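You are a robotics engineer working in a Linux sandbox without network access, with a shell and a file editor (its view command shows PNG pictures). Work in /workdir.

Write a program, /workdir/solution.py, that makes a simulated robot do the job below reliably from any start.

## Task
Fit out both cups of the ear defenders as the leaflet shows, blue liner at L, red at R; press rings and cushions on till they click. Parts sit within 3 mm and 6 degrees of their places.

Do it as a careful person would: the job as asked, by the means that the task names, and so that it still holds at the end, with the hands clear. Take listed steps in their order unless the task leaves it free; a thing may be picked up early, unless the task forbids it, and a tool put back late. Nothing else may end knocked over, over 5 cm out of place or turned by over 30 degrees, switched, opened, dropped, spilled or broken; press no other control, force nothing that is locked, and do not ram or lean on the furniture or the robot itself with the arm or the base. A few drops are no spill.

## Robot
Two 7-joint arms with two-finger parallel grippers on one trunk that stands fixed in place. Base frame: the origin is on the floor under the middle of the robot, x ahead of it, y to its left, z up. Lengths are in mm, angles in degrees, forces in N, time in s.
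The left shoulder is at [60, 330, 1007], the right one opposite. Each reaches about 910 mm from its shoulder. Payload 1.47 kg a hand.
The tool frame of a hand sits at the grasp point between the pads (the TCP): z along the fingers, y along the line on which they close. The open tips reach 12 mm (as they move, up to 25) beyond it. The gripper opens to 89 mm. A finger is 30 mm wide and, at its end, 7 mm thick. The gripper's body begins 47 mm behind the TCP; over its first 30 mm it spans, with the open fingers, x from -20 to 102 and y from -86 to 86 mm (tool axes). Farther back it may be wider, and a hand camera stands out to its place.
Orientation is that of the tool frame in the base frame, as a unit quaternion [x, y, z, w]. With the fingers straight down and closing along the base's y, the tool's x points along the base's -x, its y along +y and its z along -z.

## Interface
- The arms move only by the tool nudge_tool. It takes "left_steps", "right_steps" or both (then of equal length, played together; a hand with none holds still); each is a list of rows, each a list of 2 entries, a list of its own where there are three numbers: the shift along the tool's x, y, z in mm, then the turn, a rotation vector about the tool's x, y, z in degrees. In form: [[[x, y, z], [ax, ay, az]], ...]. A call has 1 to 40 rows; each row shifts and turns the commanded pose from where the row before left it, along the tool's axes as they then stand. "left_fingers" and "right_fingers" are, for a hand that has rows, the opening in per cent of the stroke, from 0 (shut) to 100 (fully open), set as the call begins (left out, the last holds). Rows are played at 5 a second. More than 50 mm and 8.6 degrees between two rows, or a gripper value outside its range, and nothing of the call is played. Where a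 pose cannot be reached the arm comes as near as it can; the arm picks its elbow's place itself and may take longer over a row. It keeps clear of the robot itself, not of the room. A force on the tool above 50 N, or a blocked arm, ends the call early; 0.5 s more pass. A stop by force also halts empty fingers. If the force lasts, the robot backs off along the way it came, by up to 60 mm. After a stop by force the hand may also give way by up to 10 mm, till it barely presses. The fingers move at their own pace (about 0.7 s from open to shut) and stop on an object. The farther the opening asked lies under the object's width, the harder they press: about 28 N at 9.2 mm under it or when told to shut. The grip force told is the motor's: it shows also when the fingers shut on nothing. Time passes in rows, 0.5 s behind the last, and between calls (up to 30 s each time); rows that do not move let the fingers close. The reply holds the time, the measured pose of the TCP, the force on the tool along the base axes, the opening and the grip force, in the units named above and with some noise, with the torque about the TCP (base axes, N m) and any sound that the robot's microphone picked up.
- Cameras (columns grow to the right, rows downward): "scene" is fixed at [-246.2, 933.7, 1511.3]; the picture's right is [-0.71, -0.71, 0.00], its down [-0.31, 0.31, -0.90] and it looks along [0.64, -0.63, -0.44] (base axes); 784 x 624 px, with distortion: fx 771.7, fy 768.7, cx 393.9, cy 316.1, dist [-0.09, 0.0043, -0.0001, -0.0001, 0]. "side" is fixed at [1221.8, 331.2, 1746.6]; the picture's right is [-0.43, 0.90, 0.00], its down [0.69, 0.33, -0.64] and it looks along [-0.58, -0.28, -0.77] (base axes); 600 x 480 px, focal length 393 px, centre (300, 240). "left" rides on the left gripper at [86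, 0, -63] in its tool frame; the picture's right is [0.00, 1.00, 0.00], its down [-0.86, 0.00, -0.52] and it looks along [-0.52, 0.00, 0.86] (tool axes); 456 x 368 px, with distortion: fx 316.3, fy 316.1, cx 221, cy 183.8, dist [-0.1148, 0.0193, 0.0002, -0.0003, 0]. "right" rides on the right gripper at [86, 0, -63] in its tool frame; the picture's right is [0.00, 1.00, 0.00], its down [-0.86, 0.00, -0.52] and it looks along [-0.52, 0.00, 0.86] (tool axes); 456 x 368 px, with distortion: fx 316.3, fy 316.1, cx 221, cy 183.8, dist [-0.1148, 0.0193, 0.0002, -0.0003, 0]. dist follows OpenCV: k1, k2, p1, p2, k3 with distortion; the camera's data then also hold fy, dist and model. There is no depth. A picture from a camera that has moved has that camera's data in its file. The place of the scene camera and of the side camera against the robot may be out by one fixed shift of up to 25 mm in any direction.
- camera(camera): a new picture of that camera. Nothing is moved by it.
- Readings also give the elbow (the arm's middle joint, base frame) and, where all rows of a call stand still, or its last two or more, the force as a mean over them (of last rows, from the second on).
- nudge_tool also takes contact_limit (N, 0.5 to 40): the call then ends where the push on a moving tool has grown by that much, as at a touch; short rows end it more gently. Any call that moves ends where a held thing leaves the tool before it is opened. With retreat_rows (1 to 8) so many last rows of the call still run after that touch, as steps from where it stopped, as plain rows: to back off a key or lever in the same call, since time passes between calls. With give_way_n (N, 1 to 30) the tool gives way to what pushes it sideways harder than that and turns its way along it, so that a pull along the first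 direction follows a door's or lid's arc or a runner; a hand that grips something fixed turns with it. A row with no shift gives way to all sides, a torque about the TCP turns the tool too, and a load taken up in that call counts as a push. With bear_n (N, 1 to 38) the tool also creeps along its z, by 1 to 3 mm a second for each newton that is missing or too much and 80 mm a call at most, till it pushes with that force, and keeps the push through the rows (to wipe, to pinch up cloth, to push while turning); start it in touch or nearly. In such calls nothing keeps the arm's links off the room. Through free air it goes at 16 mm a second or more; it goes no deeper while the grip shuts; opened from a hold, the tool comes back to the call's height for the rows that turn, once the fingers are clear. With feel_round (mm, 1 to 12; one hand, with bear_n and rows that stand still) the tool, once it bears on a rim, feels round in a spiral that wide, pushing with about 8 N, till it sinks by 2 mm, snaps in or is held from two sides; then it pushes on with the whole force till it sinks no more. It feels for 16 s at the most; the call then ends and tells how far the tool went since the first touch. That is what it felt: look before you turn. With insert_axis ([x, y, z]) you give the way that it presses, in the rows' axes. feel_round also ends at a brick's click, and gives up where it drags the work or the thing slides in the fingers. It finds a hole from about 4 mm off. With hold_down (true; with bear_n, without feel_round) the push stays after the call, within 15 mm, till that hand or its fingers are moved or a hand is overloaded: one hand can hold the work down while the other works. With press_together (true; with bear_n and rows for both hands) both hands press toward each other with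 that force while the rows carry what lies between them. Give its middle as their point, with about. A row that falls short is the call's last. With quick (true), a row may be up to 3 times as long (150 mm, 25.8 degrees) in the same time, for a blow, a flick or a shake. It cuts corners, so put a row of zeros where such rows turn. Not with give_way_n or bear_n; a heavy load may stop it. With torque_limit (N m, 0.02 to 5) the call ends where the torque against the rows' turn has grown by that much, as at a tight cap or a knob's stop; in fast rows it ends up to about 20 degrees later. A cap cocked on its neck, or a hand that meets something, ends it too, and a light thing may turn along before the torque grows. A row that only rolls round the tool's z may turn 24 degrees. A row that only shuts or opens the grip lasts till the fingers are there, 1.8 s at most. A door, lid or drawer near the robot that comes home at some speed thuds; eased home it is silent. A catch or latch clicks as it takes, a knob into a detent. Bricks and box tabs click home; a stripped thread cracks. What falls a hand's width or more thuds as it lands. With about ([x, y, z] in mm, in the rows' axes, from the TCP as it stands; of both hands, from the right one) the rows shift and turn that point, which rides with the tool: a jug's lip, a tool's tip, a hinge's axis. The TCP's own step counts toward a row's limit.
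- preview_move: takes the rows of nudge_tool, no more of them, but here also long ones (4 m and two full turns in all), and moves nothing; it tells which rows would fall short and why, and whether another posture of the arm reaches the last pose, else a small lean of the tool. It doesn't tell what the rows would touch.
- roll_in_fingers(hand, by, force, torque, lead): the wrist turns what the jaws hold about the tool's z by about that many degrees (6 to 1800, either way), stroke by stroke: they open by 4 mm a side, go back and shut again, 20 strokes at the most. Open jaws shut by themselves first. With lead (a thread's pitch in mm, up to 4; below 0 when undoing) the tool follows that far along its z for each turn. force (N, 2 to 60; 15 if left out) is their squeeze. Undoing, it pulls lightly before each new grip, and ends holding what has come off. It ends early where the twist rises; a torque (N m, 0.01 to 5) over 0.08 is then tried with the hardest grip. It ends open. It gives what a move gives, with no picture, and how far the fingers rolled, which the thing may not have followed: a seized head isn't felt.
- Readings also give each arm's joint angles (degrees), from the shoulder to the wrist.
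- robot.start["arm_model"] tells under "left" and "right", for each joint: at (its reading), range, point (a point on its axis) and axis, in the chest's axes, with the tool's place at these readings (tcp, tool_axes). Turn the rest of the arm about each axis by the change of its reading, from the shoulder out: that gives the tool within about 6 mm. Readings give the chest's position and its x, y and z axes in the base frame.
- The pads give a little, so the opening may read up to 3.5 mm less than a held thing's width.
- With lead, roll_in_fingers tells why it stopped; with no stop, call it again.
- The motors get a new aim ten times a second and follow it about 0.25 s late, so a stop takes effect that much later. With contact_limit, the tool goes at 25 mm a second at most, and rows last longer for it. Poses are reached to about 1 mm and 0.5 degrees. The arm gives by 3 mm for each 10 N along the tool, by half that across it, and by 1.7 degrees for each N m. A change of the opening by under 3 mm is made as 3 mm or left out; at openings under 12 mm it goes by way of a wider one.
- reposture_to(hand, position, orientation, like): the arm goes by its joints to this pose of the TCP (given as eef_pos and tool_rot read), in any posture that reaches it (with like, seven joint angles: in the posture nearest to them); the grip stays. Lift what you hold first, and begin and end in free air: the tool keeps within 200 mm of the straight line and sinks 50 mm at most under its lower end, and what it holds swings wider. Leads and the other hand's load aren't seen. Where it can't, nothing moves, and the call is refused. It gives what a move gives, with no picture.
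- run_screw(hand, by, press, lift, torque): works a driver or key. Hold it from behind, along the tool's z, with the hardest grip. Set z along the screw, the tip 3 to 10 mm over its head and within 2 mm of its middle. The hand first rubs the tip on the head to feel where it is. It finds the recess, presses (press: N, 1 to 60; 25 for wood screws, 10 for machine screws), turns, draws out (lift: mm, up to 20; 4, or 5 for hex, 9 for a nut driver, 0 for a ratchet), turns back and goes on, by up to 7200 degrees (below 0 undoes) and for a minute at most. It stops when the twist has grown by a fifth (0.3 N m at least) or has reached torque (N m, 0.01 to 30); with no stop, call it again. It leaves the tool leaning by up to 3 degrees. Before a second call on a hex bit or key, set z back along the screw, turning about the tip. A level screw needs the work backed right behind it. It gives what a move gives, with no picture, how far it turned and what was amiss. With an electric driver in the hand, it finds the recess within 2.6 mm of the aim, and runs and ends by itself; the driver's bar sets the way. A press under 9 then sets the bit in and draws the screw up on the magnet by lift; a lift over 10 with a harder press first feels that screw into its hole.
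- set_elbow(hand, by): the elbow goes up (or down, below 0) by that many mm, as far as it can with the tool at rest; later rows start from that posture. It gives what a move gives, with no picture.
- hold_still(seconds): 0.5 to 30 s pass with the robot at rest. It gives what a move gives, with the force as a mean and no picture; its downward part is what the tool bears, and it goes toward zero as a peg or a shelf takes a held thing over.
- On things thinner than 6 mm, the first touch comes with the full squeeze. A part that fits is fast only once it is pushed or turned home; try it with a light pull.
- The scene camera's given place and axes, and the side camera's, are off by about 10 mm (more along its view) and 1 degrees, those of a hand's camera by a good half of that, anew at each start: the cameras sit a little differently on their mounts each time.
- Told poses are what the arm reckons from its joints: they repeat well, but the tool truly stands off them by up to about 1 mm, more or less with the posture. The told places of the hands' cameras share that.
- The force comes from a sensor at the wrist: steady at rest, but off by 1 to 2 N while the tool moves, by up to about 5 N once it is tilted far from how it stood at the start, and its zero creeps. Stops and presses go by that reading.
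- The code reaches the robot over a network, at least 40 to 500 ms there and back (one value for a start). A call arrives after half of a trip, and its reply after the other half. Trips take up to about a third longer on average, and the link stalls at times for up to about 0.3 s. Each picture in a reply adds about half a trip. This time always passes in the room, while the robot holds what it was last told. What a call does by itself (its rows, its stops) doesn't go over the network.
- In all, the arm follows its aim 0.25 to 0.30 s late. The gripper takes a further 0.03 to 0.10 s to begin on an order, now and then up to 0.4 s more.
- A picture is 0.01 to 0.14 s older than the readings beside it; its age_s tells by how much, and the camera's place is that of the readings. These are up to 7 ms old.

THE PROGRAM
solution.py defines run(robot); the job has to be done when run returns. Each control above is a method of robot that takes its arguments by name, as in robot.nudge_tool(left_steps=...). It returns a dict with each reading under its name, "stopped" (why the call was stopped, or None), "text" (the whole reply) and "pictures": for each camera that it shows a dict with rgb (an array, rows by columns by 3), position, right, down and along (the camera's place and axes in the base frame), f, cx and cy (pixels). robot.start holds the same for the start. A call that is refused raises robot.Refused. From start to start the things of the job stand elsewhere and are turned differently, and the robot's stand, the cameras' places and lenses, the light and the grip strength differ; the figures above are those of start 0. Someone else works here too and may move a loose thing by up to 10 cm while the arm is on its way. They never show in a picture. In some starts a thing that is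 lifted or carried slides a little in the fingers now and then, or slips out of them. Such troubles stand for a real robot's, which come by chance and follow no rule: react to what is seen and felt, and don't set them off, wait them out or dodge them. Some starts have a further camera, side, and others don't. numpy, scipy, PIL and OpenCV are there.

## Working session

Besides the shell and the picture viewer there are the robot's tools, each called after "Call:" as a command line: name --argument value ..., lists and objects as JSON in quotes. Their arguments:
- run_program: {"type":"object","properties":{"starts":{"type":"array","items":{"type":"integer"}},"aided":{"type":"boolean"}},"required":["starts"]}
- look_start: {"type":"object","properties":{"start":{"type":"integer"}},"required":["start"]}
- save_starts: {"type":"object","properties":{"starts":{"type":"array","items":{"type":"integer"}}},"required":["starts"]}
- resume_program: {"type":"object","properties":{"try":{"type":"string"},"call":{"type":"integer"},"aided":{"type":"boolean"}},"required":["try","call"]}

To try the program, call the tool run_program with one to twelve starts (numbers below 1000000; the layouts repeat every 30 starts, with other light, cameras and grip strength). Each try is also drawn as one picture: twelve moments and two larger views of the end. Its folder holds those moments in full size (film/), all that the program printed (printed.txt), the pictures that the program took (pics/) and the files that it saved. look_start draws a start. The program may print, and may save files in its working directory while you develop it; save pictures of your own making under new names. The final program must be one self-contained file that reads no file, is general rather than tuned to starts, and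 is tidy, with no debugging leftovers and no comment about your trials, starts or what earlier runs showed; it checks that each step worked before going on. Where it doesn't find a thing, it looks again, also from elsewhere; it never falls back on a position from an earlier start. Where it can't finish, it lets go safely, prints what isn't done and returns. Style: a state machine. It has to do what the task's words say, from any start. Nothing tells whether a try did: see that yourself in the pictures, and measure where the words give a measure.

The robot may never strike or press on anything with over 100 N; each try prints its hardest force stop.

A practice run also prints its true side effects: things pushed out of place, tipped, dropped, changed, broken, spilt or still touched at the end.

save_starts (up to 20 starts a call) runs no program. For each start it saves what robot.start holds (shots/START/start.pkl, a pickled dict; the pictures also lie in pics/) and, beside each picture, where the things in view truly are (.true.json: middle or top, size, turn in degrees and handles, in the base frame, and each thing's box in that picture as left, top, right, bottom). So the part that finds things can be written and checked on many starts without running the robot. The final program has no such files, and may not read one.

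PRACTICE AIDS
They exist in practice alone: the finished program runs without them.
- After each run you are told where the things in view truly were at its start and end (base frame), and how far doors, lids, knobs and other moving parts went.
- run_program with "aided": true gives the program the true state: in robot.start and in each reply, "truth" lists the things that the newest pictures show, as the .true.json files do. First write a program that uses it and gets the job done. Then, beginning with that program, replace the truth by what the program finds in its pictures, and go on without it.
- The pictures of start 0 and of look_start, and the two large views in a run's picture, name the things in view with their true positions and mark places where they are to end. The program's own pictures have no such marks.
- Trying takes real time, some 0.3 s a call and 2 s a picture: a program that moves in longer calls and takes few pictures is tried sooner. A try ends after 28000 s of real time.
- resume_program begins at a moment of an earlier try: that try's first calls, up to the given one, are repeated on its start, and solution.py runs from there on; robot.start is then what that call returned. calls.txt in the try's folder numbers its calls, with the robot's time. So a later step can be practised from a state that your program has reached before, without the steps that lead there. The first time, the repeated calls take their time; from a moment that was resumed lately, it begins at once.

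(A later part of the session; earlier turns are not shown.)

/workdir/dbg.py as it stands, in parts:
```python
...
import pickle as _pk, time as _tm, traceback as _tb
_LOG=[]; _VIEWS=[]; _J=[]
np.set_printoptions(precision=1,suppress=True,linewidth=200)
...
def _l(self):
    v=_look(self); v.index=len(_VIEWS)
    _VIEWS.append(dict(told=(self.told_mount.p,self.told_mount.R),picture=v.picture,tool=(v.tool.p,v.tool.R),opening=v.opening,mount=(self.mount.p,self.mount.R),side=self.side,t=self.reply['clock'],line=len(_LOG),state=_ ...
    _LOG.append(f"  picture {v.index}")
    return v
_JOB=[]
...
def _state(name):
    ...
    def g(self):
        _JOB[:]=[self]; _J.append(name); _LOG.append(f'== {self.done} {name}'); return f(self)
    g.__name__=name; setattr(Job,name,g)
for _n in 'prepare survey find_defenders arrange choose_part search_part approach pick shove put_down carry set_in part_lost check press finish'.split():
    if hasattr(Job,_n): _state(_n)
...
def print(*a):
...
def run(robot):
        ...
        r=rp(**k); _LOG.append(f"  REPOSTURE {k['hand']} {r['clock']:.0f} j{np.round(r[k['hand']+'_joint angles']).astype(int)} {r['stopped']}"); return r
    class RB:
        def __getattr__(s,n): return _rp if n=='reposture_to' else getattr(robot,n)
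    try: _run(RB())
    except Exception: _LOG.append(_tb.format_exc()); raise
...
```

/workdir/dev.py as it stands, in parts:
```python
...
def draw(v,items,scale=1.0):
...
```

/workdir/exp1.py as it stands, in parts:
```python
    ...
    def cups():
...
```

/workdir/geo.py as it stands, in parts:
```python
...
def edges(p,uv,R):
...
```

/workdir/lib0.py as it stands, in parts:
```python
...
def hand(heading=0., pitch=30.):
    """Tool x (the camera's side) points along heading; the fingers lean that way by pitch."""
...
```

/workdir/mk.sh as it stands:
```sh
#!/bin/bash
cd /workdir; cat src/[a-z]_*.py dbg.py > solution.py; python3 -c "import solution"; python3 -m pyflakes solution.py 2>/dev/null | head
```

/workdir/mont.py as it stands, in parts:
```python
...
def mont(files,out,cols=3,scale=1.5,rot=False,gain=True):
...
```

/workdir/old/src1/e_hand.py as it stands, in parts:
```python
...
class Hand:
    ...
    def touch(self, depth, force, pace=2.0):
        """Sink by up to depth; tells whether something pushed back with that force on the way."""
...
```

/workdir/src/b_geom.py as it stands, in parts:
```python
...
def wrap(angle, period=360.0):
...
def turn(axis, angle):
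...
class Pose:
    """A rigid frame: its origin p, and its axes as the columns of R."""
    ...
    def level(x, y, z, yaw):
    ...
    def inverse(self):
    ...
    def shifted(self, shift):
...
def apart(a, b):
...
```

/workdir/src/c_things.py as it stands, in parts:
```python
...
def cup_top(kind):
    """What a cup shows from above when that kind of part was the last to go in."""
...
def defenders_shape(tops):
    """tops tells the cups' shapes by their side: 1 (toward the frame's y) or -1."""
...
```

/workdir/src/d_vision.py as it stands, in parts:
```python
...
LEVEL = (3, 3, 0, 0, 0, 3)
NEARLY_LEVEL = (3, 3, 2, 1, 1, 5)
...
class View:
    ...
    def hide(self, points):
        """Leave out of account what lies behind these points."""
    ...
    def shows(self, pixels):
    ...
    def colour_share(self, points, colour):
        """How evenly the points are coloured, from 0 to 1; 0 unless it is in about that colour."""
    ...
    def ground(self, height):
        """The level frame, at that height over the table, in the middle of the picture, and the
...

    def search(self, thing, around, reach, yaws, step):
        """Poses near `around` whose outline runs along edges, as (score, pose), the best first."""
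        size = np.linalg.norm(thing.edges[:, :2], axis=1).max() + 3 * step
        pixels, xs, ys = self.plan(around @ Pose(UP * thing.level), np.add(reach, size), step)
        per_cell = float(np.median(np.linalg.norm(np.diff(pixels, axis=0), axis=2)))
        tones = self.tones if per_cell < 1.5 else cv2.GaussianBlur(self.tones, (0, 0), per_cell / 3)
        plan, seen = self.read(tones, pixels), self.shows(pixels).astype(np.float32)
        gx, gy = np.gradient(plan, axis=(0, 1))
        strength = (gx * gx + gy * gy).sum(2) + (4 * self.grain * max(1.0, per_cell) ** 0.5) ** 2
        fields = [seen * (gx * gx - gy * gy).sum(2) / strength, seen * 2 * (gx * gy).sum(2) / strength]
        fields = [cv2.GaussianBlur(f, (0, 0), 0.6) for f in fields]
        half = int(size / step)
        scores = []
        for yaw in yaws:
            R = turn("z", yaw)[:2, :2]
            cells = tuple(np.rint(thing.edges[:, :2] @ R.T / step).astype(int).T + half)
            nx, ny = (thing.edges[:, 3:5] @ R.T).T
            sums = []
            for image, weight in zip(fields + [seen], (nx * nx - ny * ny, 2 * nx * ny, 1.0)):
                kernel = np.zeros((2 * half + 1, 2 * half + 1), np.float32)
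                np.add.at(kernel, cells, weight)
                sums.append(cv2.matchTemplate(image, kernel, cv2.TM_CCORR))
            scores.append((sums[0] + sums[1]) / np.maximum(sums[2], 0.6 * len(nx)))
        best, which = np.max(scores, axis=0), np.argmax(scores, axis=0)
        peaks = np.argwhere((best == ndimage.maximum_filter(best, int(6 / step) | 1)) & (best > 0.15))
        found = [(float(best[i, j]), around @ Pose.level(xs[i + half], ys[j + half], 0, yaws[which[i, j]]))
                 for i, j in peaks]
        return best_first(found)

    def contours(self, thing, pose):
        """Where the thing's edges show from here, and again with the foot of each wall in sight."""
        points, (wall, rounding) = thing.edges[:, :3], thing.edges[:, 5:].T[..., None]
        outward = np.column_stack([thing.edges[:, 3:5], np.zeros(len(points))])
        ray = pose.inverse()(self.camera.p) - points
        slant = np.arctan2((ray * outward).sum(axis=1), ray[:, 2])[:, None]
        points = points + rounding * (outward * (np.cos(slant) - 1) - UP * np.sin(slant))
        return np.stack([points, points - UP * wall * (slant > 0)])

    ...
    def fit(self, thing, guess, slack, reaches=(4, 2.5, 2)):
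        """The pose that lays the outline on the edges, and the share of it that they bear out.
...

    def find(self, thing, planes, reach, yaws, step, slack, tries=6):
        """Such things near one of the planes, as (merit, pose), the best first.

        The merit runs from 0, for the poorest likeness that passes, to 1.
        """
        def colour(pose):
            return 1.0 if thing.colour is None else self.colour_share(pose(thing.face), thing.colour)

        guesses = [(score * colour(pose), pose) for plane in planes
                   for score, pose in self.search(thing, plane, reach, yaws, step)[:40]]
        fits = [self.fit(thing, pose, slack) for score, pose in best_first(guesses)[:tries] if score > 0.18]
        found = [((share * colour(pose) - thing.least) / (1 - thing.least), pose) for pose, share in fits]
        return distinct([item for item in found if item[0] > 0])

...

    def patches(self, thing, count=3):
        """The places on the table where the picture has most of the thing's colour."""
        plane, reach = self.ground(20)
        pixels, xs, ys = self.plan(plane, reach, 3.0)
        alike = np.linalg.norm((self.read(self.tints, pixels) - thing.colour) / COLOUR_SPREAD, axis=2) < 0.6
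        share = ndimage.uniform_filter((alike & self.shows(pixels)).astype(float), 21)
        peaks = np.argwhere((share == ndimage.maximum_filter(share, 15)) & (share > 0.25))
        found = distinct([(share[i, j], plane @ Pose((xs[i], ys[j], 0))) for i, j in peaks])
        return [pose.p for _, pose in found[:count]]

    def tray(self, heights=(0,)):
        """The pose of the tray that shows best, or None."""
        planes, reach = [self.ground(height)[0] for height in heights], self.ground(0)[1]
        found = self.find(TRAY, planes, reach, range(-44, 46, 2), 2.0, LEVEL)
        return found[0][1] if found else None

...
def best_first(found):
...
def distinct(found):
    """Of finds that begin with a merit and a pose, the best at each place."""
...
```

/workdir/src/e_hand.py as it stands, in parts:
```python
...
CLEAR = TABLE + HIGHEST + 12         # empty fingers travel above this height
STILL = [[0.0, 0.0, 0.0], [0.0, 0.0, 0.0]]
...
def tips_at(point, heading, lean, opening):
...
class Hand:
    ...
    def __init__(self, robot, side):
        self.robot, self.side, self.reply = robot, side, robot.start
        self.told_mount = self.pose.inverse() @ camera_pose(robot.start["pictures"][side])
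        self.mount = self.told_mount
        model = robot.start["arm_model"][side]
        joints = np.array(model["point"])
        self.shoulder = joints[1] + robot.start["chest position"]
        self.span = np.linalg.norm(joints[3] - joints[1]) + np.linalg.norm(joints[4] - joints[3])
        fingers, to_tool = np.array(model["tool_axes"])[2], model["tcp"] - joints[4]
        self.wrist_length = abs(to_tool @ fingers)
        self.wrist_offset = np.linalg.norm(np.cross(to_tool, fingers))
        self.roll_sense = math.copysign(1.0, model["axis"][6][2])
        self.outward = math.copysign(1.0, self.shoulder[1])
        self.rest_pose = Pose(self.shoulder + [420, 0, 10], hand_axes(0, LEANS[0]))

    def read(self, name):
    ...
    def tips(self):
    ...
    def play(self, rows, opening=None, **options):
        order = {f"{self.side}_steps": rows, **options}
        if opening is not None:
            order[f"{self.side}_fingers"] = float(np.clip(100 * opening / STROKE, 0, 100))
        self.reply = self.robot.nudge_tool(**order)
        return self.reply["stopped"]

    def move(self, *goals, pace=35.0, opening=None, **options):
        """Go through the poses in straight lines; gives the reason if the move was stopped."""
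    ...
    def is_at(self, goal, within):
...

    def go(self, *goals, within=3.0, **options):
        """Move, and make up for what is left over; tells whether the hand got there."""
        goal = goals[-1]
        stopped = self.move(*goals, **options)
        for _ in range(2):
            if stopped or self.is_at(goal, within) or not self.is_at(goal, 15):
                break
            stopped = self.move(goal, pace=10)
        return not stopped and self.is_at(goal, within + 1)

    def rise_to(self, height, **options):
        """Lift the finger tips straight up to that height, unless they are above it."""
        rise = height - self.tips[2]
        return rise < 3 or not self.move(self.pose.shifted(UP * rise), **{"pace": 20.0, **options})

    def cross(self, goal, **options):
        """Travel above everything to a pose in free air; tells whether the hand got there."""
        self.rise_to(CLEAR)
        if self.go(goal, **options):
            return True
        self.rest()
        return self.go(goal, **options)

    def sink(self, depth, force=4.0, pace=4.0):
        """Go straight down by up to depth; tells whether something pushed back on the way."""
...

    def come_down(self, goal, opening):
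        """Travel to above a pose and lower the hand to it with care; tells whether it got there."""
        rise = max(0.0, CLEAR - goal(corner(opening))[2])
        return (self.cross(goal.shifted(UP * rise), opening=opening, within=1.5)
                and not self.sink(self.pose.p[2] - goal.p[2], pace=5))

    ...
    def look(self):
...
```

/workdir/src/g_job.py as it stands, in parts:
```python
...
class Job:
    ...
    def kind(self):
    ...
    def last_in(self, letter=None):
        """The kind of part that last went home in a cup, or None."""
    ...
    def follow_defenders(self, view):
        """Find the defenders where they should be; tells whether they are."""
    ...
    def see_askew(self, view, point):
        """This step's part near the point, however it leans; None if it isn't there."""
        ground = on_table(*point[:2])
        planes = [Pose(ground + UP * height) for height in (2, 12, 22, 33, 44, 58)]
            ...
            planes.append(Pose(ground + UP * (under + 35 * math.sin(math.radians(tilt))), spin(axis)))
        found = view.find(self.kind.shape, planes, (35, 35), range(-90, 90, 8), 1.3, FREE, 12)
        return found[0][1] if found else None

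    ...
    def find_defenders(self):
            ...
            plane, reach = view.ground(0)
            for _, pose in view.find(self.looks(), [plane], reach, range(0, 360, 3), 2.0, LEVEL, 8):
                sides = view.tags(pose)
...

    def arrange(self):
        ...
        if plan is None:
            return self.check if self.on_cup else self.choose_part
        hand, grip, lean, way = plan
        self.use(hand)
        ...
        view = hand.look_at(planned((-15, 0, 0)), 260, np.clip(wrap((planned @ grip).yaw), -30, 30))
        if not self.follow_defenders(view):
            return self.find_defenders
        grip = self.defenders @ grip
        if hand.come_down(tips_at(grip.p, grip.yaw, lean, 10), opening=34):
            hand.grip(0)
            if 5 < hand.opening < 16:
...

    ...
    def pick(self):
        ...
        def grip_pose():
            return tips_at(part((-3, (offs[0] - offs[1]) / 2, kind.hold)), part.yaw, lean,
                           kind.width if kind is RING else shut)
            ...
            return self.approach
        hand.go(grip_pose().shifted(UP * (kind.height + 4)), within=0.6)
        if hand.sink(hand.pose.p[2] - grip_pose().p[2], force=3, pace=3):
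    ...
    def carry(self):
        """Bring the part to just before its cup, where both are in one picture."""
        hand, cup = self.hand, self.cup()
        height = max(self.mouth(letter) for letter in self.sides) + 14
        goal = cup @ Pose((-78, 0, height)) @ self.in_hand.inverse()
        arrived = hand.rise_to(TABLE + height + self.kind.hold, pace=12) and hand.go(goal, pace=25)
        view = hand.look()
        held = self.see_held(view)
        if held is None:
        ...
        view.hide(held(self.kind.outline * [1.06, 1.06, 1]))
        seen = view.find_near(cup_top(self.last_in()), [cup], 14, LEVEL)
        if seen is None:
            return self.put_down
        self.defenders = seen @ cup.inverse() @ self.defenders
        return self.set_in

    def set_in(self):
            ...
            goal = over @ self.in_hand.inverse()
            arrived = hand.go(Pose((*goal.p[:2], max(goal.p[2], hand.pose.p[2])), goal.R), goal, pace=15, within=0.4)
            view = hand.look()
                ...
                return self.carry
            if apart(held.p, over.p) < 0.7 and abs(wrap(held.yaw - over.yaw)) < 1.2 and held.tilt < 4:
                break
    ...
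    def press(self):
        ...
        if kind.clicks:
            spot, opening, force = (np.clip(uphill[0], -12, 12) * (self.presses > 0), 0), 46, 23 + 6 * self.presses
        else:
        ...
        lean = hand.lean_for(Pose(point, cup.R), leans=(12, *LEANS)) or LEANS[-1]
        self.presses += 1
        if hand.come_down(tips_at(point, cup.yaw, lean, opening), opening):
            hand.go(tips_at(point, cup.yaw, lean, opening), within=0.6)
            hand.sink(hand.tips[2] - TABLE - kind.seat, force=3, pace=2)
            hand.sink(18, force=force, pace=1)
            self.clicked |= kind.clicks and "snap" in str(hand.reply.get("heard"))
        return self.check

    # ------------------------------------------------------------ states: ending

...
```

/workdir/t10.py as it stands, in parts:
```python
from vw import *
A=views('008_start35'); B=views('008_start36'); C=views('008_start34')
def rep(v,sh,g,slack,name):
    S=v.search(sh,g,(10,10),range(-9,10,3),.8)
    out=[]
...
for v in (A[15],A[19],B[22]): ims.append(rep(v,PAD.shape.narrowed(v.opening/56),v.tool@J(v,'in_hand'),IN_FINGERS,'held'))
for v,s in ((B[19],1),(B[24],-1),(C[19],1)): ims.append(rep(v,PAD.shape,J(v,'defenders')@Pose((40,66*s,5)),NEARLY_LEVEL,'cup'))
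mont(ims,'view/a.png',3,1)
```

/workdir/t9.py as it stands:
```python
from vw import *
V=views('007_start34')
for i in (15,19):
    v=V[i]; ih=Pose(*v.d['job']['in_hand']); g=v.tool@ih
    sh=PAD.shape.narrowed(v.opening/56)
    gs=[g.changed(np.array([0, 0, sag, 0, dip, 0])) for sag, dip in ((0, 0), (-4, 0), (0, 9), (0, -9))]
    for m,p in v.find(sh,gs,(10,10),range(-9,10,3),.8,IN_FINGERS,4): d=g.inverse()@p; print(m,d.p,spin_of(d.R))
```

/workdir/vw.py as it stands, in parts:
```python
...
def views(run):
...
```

View /workdir/view/a.png

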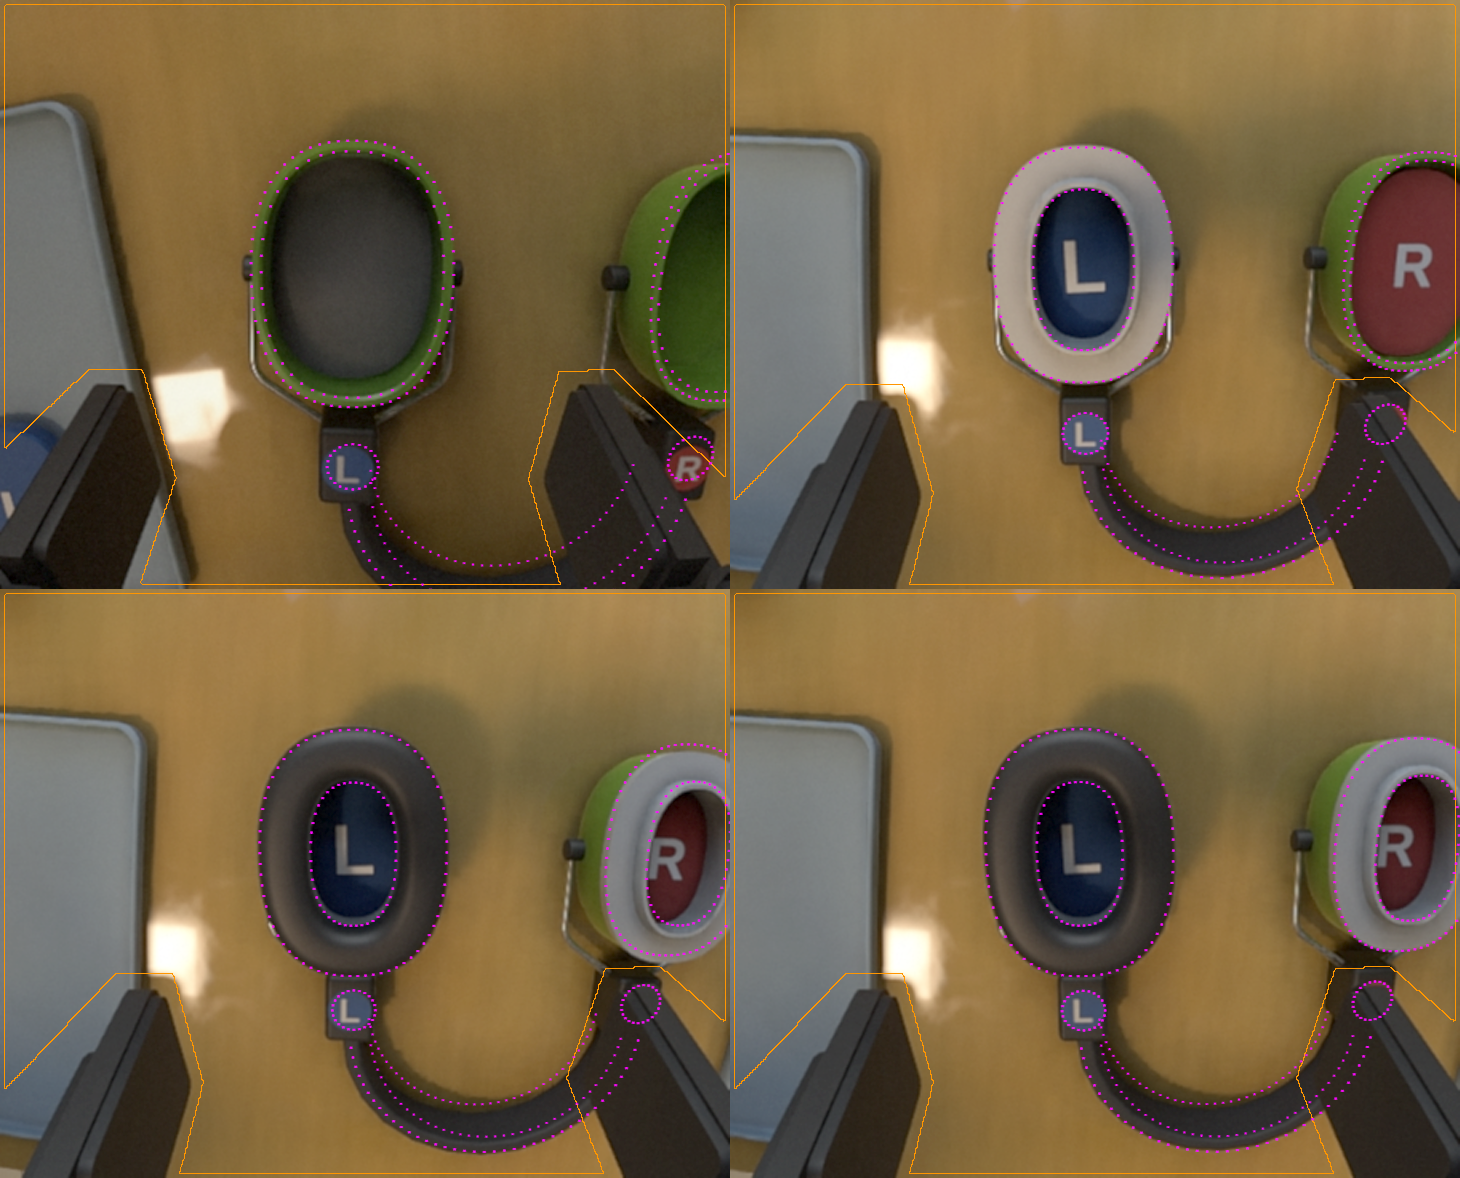

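```bash
cd /workdir; cat > ed.py <<'E'
def sub(f,a,b,n=1):
    f='/workdir/'+f; s=open(f).read(); assert s.count(a)==n,(f,a,s.count(a)); open(f,'w').write(s.replace(a,b))
def between(f,a,b,new):
    f='/workdir/'+f; s=open(f).read(); assert s.count(a)==1,(f,a,s.count(a)); i=s.index(a); j=s.index(b,i+len(a)); open(f,'w').write(s[:i]+new+s[j:])
E
python3 - <<'E'
from ed import *
V='src/d_vision.py'; H='src/e_hand.py'; G='src/g_job.py'
between(V,'    def search(self','    def contours','''    def search(self, thing, around, reach, swing, step):
        """Poses within `reach` and `swing` of `around` whose outline runs along edges.

        Gives (score, pose), the best first.
        """
        radius = np.linalg.norm(thing.edges[:, :2], axis=1).max()
        yaws = np.linspace(-swing, swing, 2 * math.ceil(math.radians(swing) * radius / (3 * step)) + 1)
        eye = around.inverse()(self.camera.p)
        nearer = (eye[2] - thing.level) / (eye[2] - thing.edges[:, 2:3])
        turns = [turn("z", yaw)[:2, :2] for yaw in yaws]
        cells = np.rint([eye[:2] + (thing.edges[:, :2] @ R.T - eye[:2]) * nearer for R in turns] / np.array(step))
        half = int(np.abs(cells).max()) + 1
        pixels, xs, ys = self.plan(around @ Pose(UP * thing.level), np.add(reach, half * step), step)
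        per_cell = float(np.median(np.linalg.norm(np.diff(pixels, axis=0), axis=2)))
        tones = self.tones if per_cell < 1.5 else cv2.GaussianBlur(self.tones, (0, 0), per_cell / 3)
        plan, seen = self.read(tones, pixels), self.shows(pixels).astype(np.float32)
        gx, gy = np.gradient(plan, axis=(0, 1))
        strength = (gx * gx + gy * gy).sum(2) + (4 * self.grain * max(1.0, per_cell) ** 0.5) ** 2
        fields = [seen * (gx * gx - gy * gy).sum(2) / strength, seen * 2 * (gx * gy).sum(2) / strength]
        fields = [cv2.GaussianBlur(f, (0, 0), 0.6) for f in fields]
        scores = []
        for R, places in zip(turns, cells.astype(int) + half):
            nx, ny = (thing.edges[:, 3:5] @ R.T).T
            sums = []
            for image, weight in zip(fields + [seen], (nx * nx - ny * ny, 2 * nx * ny, 1.0)):
                kernel = np.zeros((2 * half + 1, 2 * half + 1), np.float32)
                np.add.at(kernel, tuple(places.T), weight)
                sums.append(cv2.matchTemplate(image, kernel, cv2.TM_CCORR))
            scores.append((sums[0] + sums[1]) / np.maximum(sums[2], 0.6 * len(nx)))
        best, which = np.max(scores, axis=0), np.argmax(scores, axis=0)
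        peaks = np.argwhere((best == ndimage.maximum_filter(best, int(6 / step) | 1)) & (best > 0.15))
        return best_first([(float(best[i, j]), around @ Pose.level(xs[i + half], ys[j + half], 0, yaws[which[i, j]]))
                           for i, j in peaks])

''')
between(V,'    def find(self','    def patches','''    def likeness(self, thing, pose, share):
        return share * (1.0 if thing.colour is None else self.colour_share(pose(thing.face), thing.colour))

    def find(self, thing, planes, reach, swing, step, slack, tries=6, least=None):
        """Such things near one of the planes, as (merit, pose), the best first.

        The merit runs from 0, for the poorest likeness that passes, to 1.
        """
        least = least or thing.least
        guesses = [(self.likeness(thing, pose, score), pose) for plane in planes
                   for score, pose in self.search(thing, plane, reach, swing, step)[:40]]
        fits = [self.fit(thing, pose, slack) for score, pose in best_first(guesses)[:tries] if score > 0.18]
        found = [((self.likeness(thing, pose, share) - least) / (1 - least), pose) for pose, share in fits]
        return distinct([item for item in found if item[0] > 0])

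    def find_near(self, thing, guesses, reach, slack):
        """The pose of a thing that is expected within `reach` and a few degrees of a guess, or None."""
        found = self.find(thing, guesses, (reach, reach), 9, 0.8, slack, 4, least=0.5)
        return found[0][1] if found else None

    def parts(self, heights=(2,)):
        """All parts that lie flat in the picture, as (kind, pose)."""
        planes, reach = [self.ground(height)[0] for height in heights], self.ground(0)[1]
        found = [(merit, pose, kind) for kind in KINDS for merit, pose in self.find(
            kind.shape, planes, reach, 90, max(1.0, reach[0] / 150), NEARLY_LEVEL, 6 * len(planes))]
        return [(kind, pose) for _, pose, kind in distinct(found)]

''')
sub(V,'range(-44, 46, 2), 2.0','45, 2.0')
sub(G,'range(-90, 90, 8), 1.3','90, 1.6')
sub(G,'range(0, 360, 3), 2.0','180, 2.0')
sub(H,'''        self.reply = self.robot.nudge_tool(**order)
        return''','''        self.reply = self.robot.nudge_tool(**order)
        self.snaps += "snap" in str(self.reply.get("heard"))
        return''')
sub(H,'''        self.mount = self.told_mount
''','''        self.mount = self.told_mount
        self.snaps = 0
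''')
between(H,'    def go(self','    def cross','''    def go(self, *goals, within=3.0, **options):
        """Move, and make up for what is left over; tells whether the hand got there."""
        goal = goals[-1]
        stopped = self.move(*goals, **options)
        if not stopped and not self.is_at(goal, within) and self.is_at(goal, 15):
            stopped = self.move(goal, pace=10)
        return not stopped and self.is_at(goal, within + 1)

    def rise_to(self, height, pace=20.0):
        """Lift the finger tips straight up to that height, unless they are above it."""
        for _ in range(3):
            if height - self.tips[2] < 3 or not self.move(self.pose.shifted(UP * (height - self.tips[2])), pace=pace):
                break

''')
sub(H,'''    def come_down(''','''    def bear(self, force):
        """Push straight down with that force, from a touch."""
        self.play([STILL] * 12, bear_n=force, insert_axis=(self.pose.R.T @ -UP).tolist())

    def come_down(''')
sub(G,'''        arrived = hand.rise_to(TABLE + height + self.kind.hold, pace=12) and hand.go(goal, pace=25)
''','''        hand.rise_to(TABLE + height + self.kind.hold, pace=12)
        arrived = hand.holds and hand.go(goal, pace=25)
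''')
sub(G,'''        seen = view.find_near(cup_top(self.last_in()), [cup], 14, LEVEL)
        if seen is None:
            return self.put_down
        self.defenders = seen @ cup.inverse() @ self.defenders
''','''        if not self.follow_defenders(view):
            return self.put_down
        cup = self.cup()
        self.defenders = view.fit(cup_top(self.last_in()), cup, (1, 1, 0, 0, 0, 0))[0] @ cup.inverse() @ self.defenders
''')
sub(G,'part((-3, (offs','part((-8, (offs')
sub(G,'hand.go(grip_pose().shifted(UP * (kind.height + 4)), within=0.6)','hand.go(grip_pose().shifted(UP * (kind.height + 3)), within=1.2)')
sub(G,'pace=15, within=0.4)','pace=15, within=1.2)')
sub(G,'apart(held.p, over.p) < 0.7 and abs(wrap(held.yaw - over.yaw)) < 1.2','apart(held.p, over.p) < 1.2 and abs(wrap(held.yaw - over.yaw)) < 2')
between(G,'        self.presses += 1\n','        return self.check','''        self.presses += 1
        if hand.come_down(tips_at(point, cup.yaw, lean, opening), opening):
            snaps = hand.snaps
            hand.sink(hand.tips[2] - TABLE - kind.seat, force=3, pace=2)
            if kind.clicks:
                hand.bear(force)
            hand.rise_to(CLEAR)
            self.clicked |= kind.clicks and hand.snaps > snaps
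''')
sub(G,'46, 23 + 6 * self.presses','46, min(38, 31 + 4 * self.presses)')
sub('dbg.py','''    _LOG.append(f"  picture {v.index}")
''','''    tr=_TR[0]; _VIEWS[-1]['truth']=tr
    _LOG.append(f"  picture {v.index}")
''')
sub('dbg.py','_LOG=[];','_TR=[None]; _EXTRA=True; _LOG=[];')
sub('dbg.py','''    class RB:
        def __getattr__(s,n): return _rp if n=='reposture_to' else getattr(robot,n)
''','''    def _cam(**k):
        r=robot.camera(**k); _TR[0]=r.get('truth'); return r
    class RB:
        def __getattr__(s,n): return _rp if n=='reposture_to' else _cam if n=='camera' else getattr(robot,n)
''')
sub('dbg.py','''        _JOB[:]=[self]; _J.append(name); _LOG.append(f'== {self.done} {name}'); return f(self)''','''        _JOB[:]=[self]
        if _EXTRA and name=='carry' and _J[-1]=='pick': _J.append('gripped'); self.hand.look()
        _J.append(name); _LOG.append(f'== {self.done} {name}'); return f(self)''')
E
sed -i 's/range(-9,10,3)/9/' t9.py t10.py
cat > t12.py <<'E'
from vw import *
C=views('008_start34'); B=views('008_start36')
def J(v,k): return Pose(*v.d['job'][k])
def looks(v):
    j=v.d['job']; steps=STEPS[:j['done']+j['on_cup']]; last={j['sides'].get(l):k for k,l in steps}
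    return defenders_shape({s:cup_top(last.get(s)) for s in (1,-1)})
for v in [v for v in B+C if v.d['state'] in('check','carry')]:
    t=time.time()
    if v.d['state']=='carry':
        k=STEPS[v.d['job']['done']][0]; v.hide((v.tool@J(v,'in_hand'))(k.outline*[1.06,1.06,1]))
    f=v.find(looks(v),[J(v,'defenders')],(12,12),9,.8,LEVEL,4,.3); print(v.index,v.d['state'],v.d['job']['done'],[(round(m*.7+.3,2),p.p[:2],round(p.yaw,1)) for m,p in f],round(time.time()-t,1))
E
python3 t12.py; ./mk.sh
```

```text
15 carry 0 [(0.42, array([603.73,   3.02]), -7.9)] 0.2
19 check 0 [(0.75, array([601.65,   3.44]), -9.0)] 0.2
22 carry 1 [(0.38, array([602.84,   3.82]), -9.8)] 0.2
24 check 1 [(0.78, array([601.52,   2.13]), -9.7)] 0.2
15 carry 0 [(0.55, array([679.46, -19.98]), 3.3)] 0.2
19 check 0 [(0.74, array([679.15, -19.78]), 3.0)] 0.2
25 carry 1 [(0.77, array([678.69, -19.43]), 2.6)] 0.2
27 check 1 [(0.78, array([678.82, -19.59]), 2.8)] 0.2
30 carry 2 [(0.49, array([679.83, -20.48]), 3.6)] 0.2
33 check 2 [(0.74, array([679.19, -19.98]), 3.0)] 0.2
34 check 2 [(0.75, array([679.36, -19.87]), 3.0)] 0.1
37 carry 3 [(0.68, array([678.85, -19.26]), 2.7)] 0.1
41 check 3 [(0.74, array([678.74, -19.22]), 2.9)] 0.1
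44 carry 4 [(0.32, array([679.93, -20.47]), 2.6)] 0.2
46 check 4 [(0.68, array([679.45, -20.89]), 2.7)] 0.1
47 check 4 [(0.73, array([679.26, -22.22]), 3.1)] 0.1
48 check 4 [(0.74, array([679.58, -22.36]), 3.2)] 0.2
49 check 4 [(0.77, array([679.78, -23.25]), 3.2)] 0.1
52 carry 5 [(0.35, array([682.2 , -21.88]), 1.8)] 0.2
54 check 5 [(0.75, array([679.65, -22.71]), 3.1)] 0.1
55 check 5 [(0.81, array([680.31, -23.23]), 3.0)] 0.1
58 carry 6 [(0.39, array([682.6 , -24.01]), 4.6)] 0.1
62 check 6 [(0.67, array([680.29, -23.28]), 3.0)] 0.2
63 check 6 [(0.66, array([680.54, -22.78]), 3.1)] 0.2
64 check 6 [(0.67, array([680.85, -21.92]), 3.6)] 0.2
65 check 6 [(0.69, array([681.81, -20.43]), 4.6)] 0.2
67 carry 6 [(0.34, array([682.32, -21.7 ]), 5.2)] 0.2
71 check 6 [(0.73, array([681.73, -21.26]), 4.4)] 0.2
72 check 6 [(0.74, array([682.18, -20.61]), 4.2)] 0.2
73 check 6 [(0.66, array([681.71, -20.54]), 4.3)] 0.2
74 check 6 [(0.66, array([681.08, -20.34]), 5.4)] 0.1
76 carry 6 [(0.36, array([681.85, -20.94]), 6.1)] 0.1
```

```bash
cd /workdir; cat > t11.py <<'E'
from vw import *
C=views('008_start34'); B=views('008_start36')
def J(v,k): return Pose(*v.d['job'][k])
def looks(v):
    j=v.d['job']; steps=STEPS[:j['done']+j['on_cup']]; last={j['sides'].get(l):k for k,l in steps}
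    return defenders_shape({s:cup_top(last.get(s)) for s in (1,-1)})
ims=[]
for v in [B[15],C[44],C[52],C[58]]:
    k=STEPS[v.d['job']['done']][0]; v.hide((v.tool@J(v,'in_hand'))(k.outline*[1.06,1.06,1]))
    sh=looks(v); q=v.find(sh,[J(v,'defenders')],(12,12),9,.8,LEVEL,4,.3)[0][1]
    ims.append(draw(v,[(sh,q,'')],1.6))
mont(ims,'view/a.png',2,1)
E
python3 t11.py
```

```text
(no output)
```

View /workdir/view/a.png

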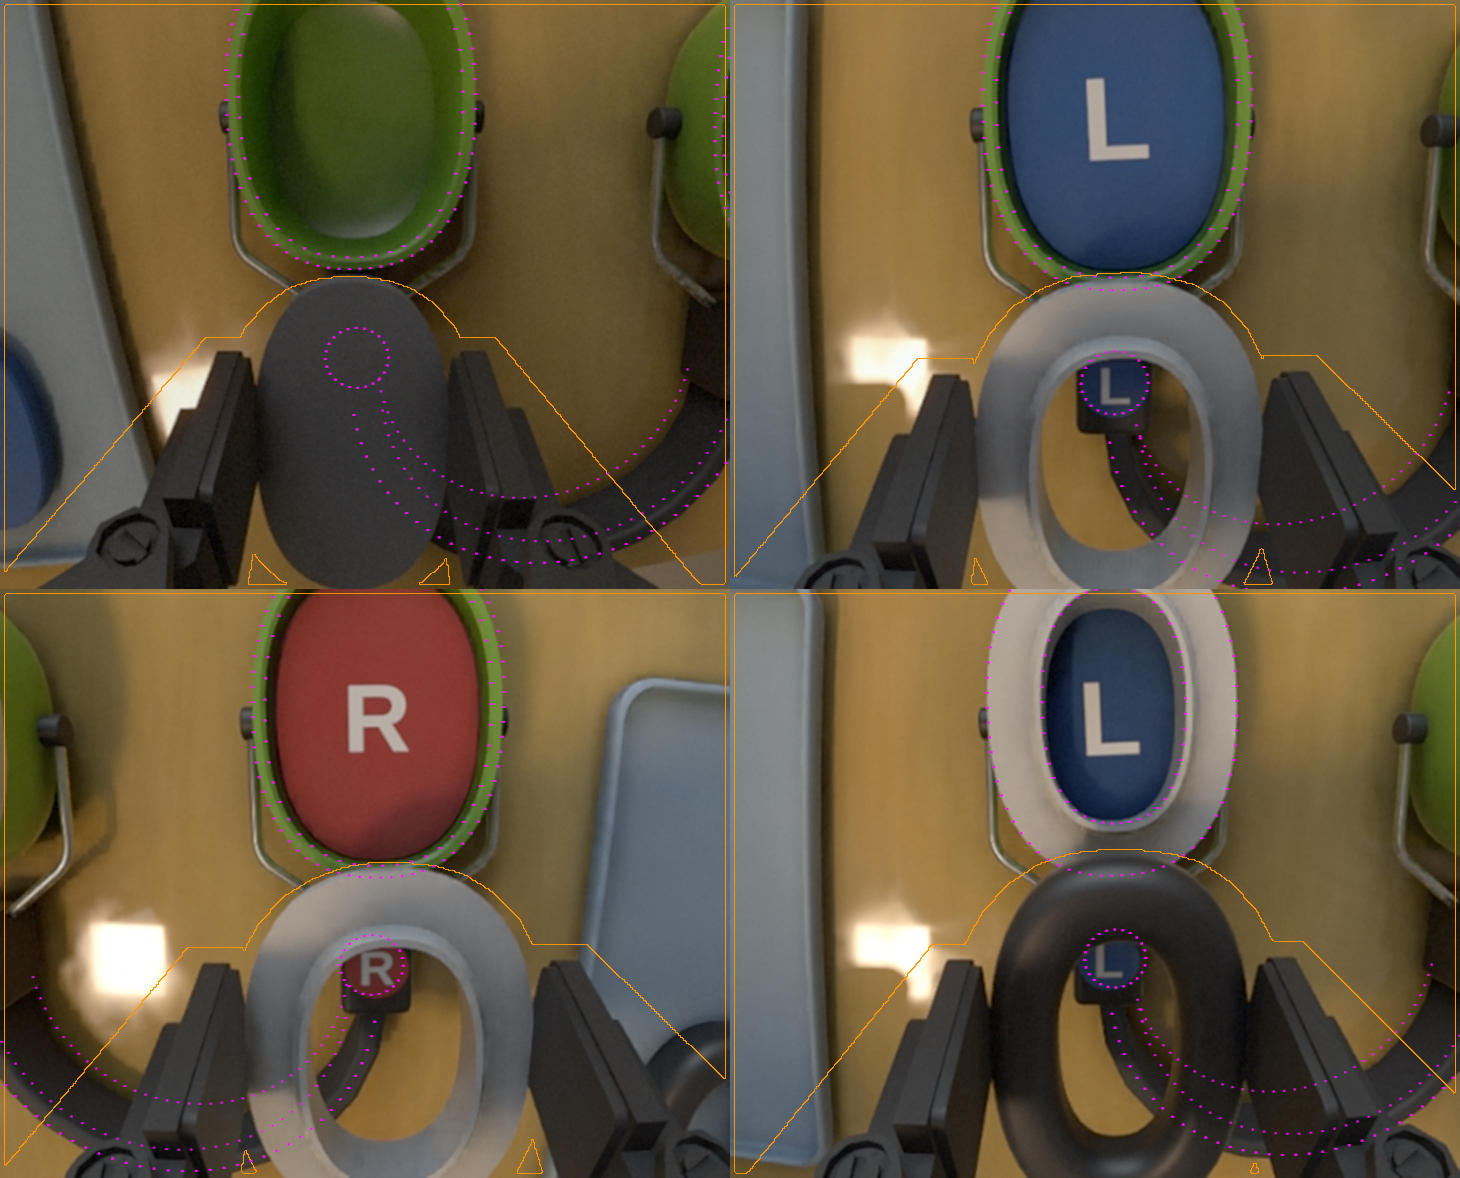

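```bash
cd /workdir; python3 - <<'E'
from ed import *
G='src/g_job.py'
sub(G,'''        cup = self.cup()
        self.defenders = view.fit(cup_top(self.last_in()), cup, (1, 1, 0, 0, 0, 0))[0] @ cup.inverse() @ self.defenders
''','')
sub(G,'goal = cup @ Pose((-78, 0, height)) @','goal = self.defenders @ Pose((-28, 0, height)) @')
sub(G,'Bring the part to just before its cup, where both are in one picture.','Bring the part over the loop of the band, where it is in one picture with both cups.')
E
./mk.sh
```

```text
(no output)
```

Call:
run_program --starts '[35,36,37]' --aided true

```text
start 35: the program crashed; ended at 288 s after 145 calls; force stops 0; side effects: muff ring l is still touched; picture: runs/010_start35/film.png
truly, at the start (base frame, mm): ear defenders middle [628.0, 1.0, 768.0], turned -93.0 degrees; damper pad middle [662.0, 349.0, 762.0], turned -85.0 degrees; cup liner middle [559.0, 253.0, 759.0], turned -92.0 degrees; damper pad middle [663.0, 255.0, 762.0], turned -92.0 degrees; cup liner middle [558.0, 347.0, 759.0], turned -86.0 degrees; clamp ring middle [648.0, -211.0, 762.0], turned -90.0 degrees; ear cushion middle [542.0, -204.0, 763.0], turned -95.0 degrees; clamp ring middle [642.0, -307.0, 762.0], turned -95.0 degrees; ear cushion middle [537.0, -300.0, 763.0], turned -91.0 degrees; cushion tray middle [592.0, -255.0, 755.0], turned -93.0 degrees; foam tray middle [611.0, 301.0, 755.0], turned -89.0 degrees; jar lid middle [855.0, -98.0, 859.0], turned -160.0 degrees
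truly, at the end (base frame, mm): ear defenders middle [630.0, 6.0, 768.0], turned -94.0 degrees; damper pad middle [679.0, -62.0, 762.0], turned -94.0 degrees; cup liner middle [687.0, 69.0, 775.0], turned -95.0 degrees; damper pad middle [688.0, 69.0, 762.0], turned -93.0 degrees; cup liner middle [679.0, -64.0, 775.0], turned -95.0 degrees; clamp ring middle [688.0, 69.0, 788.0], turned -94.0 degrees; ear cushion middle [542.0, -204.0, 763.0], turned -95.0 degrees; clamp ring middle [642.0, -307.0, 762.0], turned -95.0 degrees; ear cushion middle [537.0, -300.0, 763.0], turned -91.0 degrees; knobbed jar middle [855.0, -98.0, 800.0], turned -160.0 degrees; jar lid middle [855.0, -98.0, 859.0], turned -160.0 degrees; case lid middle [803.0, 292.0, 769.0], turned to -0.0 degrees (shut 0.0, open 170.0); foam tray middle [611.0, 301.0, 755.0], turned -89.0 degrees; spare case middle [803.0, 292.0, 759.0], turned -96.0 degrees; case lid middle [855.0, 285.0, 769.0], turned to -0.0 degrees (shut 0.0, open 170.0); spare case middle [855.0, 285.0, 759.0], turned -87.0 degrees
truly, parts that move: case lid turns from 0 (shut) to 170 (open) degrees: -0 at the start, -0 to -0 on the way, -0 at the end; case lid turns from 0 (shut) to 170 (open) degrees: -0 at the start, -0 to -0 on the way, -0 at the end; case lid turns from 0 (shut) to 170 (open) degrees: -0 at the start, -0 to -0 on the way, -0 at the end; case lid turns from 0 (shut) to 170 (open) degrees: -0 at the start, -0 to -0 on the way, -0 at the end; case lid turns from 0 (shut) to 170 (open) degrees: -0 at the start, -0 to -0 on the way, -0 at the end
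Traceback (most recent call last):
  File "solution.py", line 1355, in run
    try: _run(RB())
         ~~~~^^^^^^
  File "solution.py", line 1288, in run
    Job(robot).run()
    ~~~~~~~~~~~~~~^^
  File "solution.py", line 876, in run
    state = state()
  File "solution.py", line 1324, in g
    _J.append(name); _LOG.append(f'== {self.done} {name}'); return f(self)
                                                                   ~^^^^^^
  File "solution.py", line 1269, in press
    hand.bear(force)
    ~~~~~~~~~^^^^^^^
  File "solution.py", line 689, in bear
    self.play([STILL] * 12, bear_n=force, insert_axis=(self.pose.R.T @ -UP).tolist())
    ~~~~~~~~~^^^^^^^^^^^^^^^^^^^^^^^^^^^^^^^^^^^^^^^^^^^^^^^^^^^^^^^^^^^^^^^^^^^^^^^^
  File "solution.py", line 1299, in _p
    _LOG.append(f"  {q['clock']:.0f} {self.side[0]} n{len(rows)} {'' if opening is None else 'o%.0f'%opening} {'cl%g'%o['contact_limit'] if o else ''} {self.tips} y{self.pose.yaw:.0f} l{180-self.pose.tilt:.0f} op{self.read('opening')} g{self.read('grasp_force')} F{np.round(self.read('contact_force')).astype(int)} j{np.round(self.read('joint angles')).astype(int)[2:]} {'STOP '+str(r)[8:75] if r else ''} {extra or ''}")
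                                                                                                                      ~^^^^^^^^^^^^^^^^^
KeyError: 'contact_limit'

start 36: the program crashed; ended at 266 s after 136 calls; force stops 0; side effects: muff ring l is still touched; picture: runs/010_start36/film.png
truly, at the start (base frame, mm): ear defenders middle [588.0, 6.0, 768.0], turned -99.0 degrees; damper pad middle [671.0, 312.0, 762.0], turned -86.0 degrees; cup liner middle [566.0, 219.0, 759.0], turned -93.0 degrees; damper pad middle [670.0, 218.0, 762.0], turned -93.0 degrees; cup liner middle [567.0, 313.0, 759.0], turned -87.0 degrees; clamp ring middle [642.0, -200.0, 762.0], turned -88.0 degrees; ear cushion middle [536.0, -198.0, 763.0], turned -93.0 degrees; clamp ring middle [641.0, -296.0, 762.0], turned -93.0 degrees; ear cushion middle [535.0, -294.0, 763.0], turned -89.0 degrees; cushion tray middle [589.0, -247.0, 755.0], turned -91.0 degrees; foam tray middle [619.0, 266.0, 755.0], turned -90.0 degrees
truly, at the end (base frame, mm): ear defenders middle [591.0, 8.0, 768.0], turned -99.0 degrees; damper pad middle [633.0, -65.0, 762.0], turned -101.0 degrees; cup liner middle [653.0, 65.0, 775.0], turned -100.0 degrees; damper pad middle [655.0, 65.0, 762.0], turned -100.0 degrees; cup liner middle [632.0, -66.0, 775.0], turned -99.0 degrees; clamp ring middle [654.0, 65.0, 788.0], turned -100.0 degrees; ear cushion middle [536.0, -198.0, 763.0], turned -93.0 degrees; clamp ring middle [641.0, -296.0, 762.0], turned -93.0 degrees; ear cushion middle [535.0, -294.0, 763.0], turned -89.0 degrees; foam tray middle [619.0, 266.0, 755.0], turned -90.0 degrees; knobbed jar middle [855.0, -98.0, 800.0], turned -160.0 degrees; jar lid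 middle [855.0, -98.0, 859.0], turned -160.0 degrees; case lid middle [803.0, 292.0, 769.0], turned to -0.0 degrees (shut 0.0, open 170.0); spare case middle [803.0, 292.0, 759.0], turned -96.0 degrees; case lid middle [855.0, 285.0, 769.0], turned to -0.0 degrees (shut 0.0, open 170.0); spare case middle [855.0, 285.0, 759.0], turned -87.0 degrees
truly, parts that move: case lid turns from 0 (shut) to 170 (open) degrees: -0 at the start, -0 to -0 on the way, -0 at the end; case lid turns from 0 (shut) to 170 (open) degrees: -0 at the start, -0 to -0 on the way, -0 at the end; case lid turns from 0 (shut) to 170 (open) degrees: -0 at the start, -0 to -0 on the way, -0 at the end; case lid turns from 0 (shut) to 170 (open) degrees: -0 at the start, -0 to -0 on the way, -0 at the end
Traceback (most recent call last):
  File "solution.py", line 1355, in run
    try: _run(RB())
         ~~~~^^^^^^
  File "solution.py", line 1288, in run
    Job(robot).run()
    ~~~~~~~~~~~~~~^^
  File "solution.py", line 876, in run
    state = state()
  File "solution.py", line 1324, in g
    _J.append(name); _LOG.append(f'== {self.done} {name}'); return f(self)
                                                                   ~^^^^^^
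  File "solution.py", line 1269, in press
    hand.bear(force)
    ~~~~~~~~~^^^^^^^
  File "solution.py", line 689, in bear
    self.play([STILL] * 12, bear_n=force, insert_axis=(self.pose.R.T @ -UP).tolist())
    ~~~~~~~~~^^^^^^^^^^^^^^^^^^^^^^^^^^^^^^^^^^^^^^^^^^^^^^^^^^^^^^^^^^^^^^^^^^^^^^^^
  File "solution.py", line 1299, in _p
    _LOG.append(f"  {q['clock']:.0f} {self.side[0]} n{len(rows)} {'' if opening is None else 'o%.0f'%opening} {'cl%g'%o['contact_limit'] if o else ''} {self.tips} y{self.pose.yaw:.0f} l{180-self.pose.tilt:.0f} op{self.read('opening')} g{self.read('grasp_force')} F{np.round(self.read('contact_force')).astype(int)} j{np.round(self.read('joint angles')).astype(int)[2:]} {'STOP '+str(r)[8:75] if r else ''} {extra or ''}")
                                                                                                                      ~^^^^^^^^^^^^^^^^^
KeyError: 'contact_limit'

start 37: the program ran to its end; ended at 208 s after 100 calls; force stops 0; side effects: none; picture: runs/010_start37/film.png
truly, at the start (base frame, mm): ear defenders middle [737.0, 77.0, 768.0], turned -103.0 degrees; damper pad middle [771.0, 403.0, 762.0], turned -79.0 degrees; cup liner middle [679.0, 297.0, 759.0], turned -86.0 degrees; damper pad middle [783.0, 310.0, 762.0], turned -86.0 degrees; cup liner middle [667.0, 390.0, 759.0], turned -80.0 degrees; clamp ring middle [736.0, -147.0, 762.0], turned -87.0 degrees; ear cushion middle [630.0, -148.0, 763.0], turned -92.0 degrees; clamp ring middle [736.0, -243.0, 762.0], turned -92.0 degrees; ear cushion middle [630.0, -244.0, 763.0], turned -88.0 degrees; cushion tray middle [683.0, -196.0, 755.0], turned -90.0 degrees
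truly, at the end (base frame, mm): ear defenders middle [749.0, 44.0, 768.0], turned -122.0 degrees; damper pad middle [771.0, 403.0, 762.0], turned -79.0 degrees; cup liner middle [679.0, 297.0, 759.0], turned -86.0 degrees; damper pad middle [783.0, 310.0, 762.0], turned -86.0 degrees; cup liner middle [667.0, 390.0, 759.0], turned -80.0 degrees; clamp ring middle [736.0, -147.0, 762.0], turned -87.0 degrees; ear cushion middle [630.0, -148.0, 763.0], turned -92.0 degrees; clamp ring middle [736.0, -243.0, 762.0], turned -92.0 degrees; ear cushion middle [630.0, -244.0, 763.0], turned -88.0 degrees; cushion tray middle [683.0, -196.0, 755.0], turned -90.0 degrees; jar lid middle [955.0, -48.0, 859.0], turned -160.0 degrees; knobbed jar middle [955.0, -48.0, 800.0], turned -160.0 degrees; foam tray middle [725.0, 350.0, 755.0], turned -83.0 degrees; earplug middle [1036.0, -11.0, 758.0], turned -81.0 degrees; case lid middle [1044.0, -13.0, 784.0], turned to -0.0 degrees (shut 0.0, open 170.0); earplug middle [1039.0, -52.0, 775.0], turned -79.0 degrees
truly, parts that move: case lid turns from 0 (shut) to 170 (open) degrees: -0 at the start, -0 to -0 on the way, -0 at the end; case lid turns from 0 (shut) to 170 (open) degrees: -0 at the start, -0 to -0 on the way, -0 at the end; case lid turns from 0 (shut) to 170 (open) degrees: -0 at the start, -0 to -0 on the way, -0 at the end; case lid turns from 0 (shut) to 170 (open) degrees: -0 at the start, -0 to -0 on the way, -0 at the end; case lid turns from 0 (shut) to 170 (open) degrees: -0 at the start, -0 to -0 on the way, -0 at the end; case lid turns from 0 (shut) to 170 (open) degrees: -0 at the start, -0 to -0 on the way, -0 at the end; case lid turns from 0 (shut) to 170 (open) degrees: -0 at the start, -0 to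 -0 on the way, -0 at the end
Stopped: 'find_defenders' fails again and again.
Not done: damper pad at L, damper pad at R, blue liner at L, red liner at R, clamp ring at L, clamp ring at R, cushion at L, cushion at R
```

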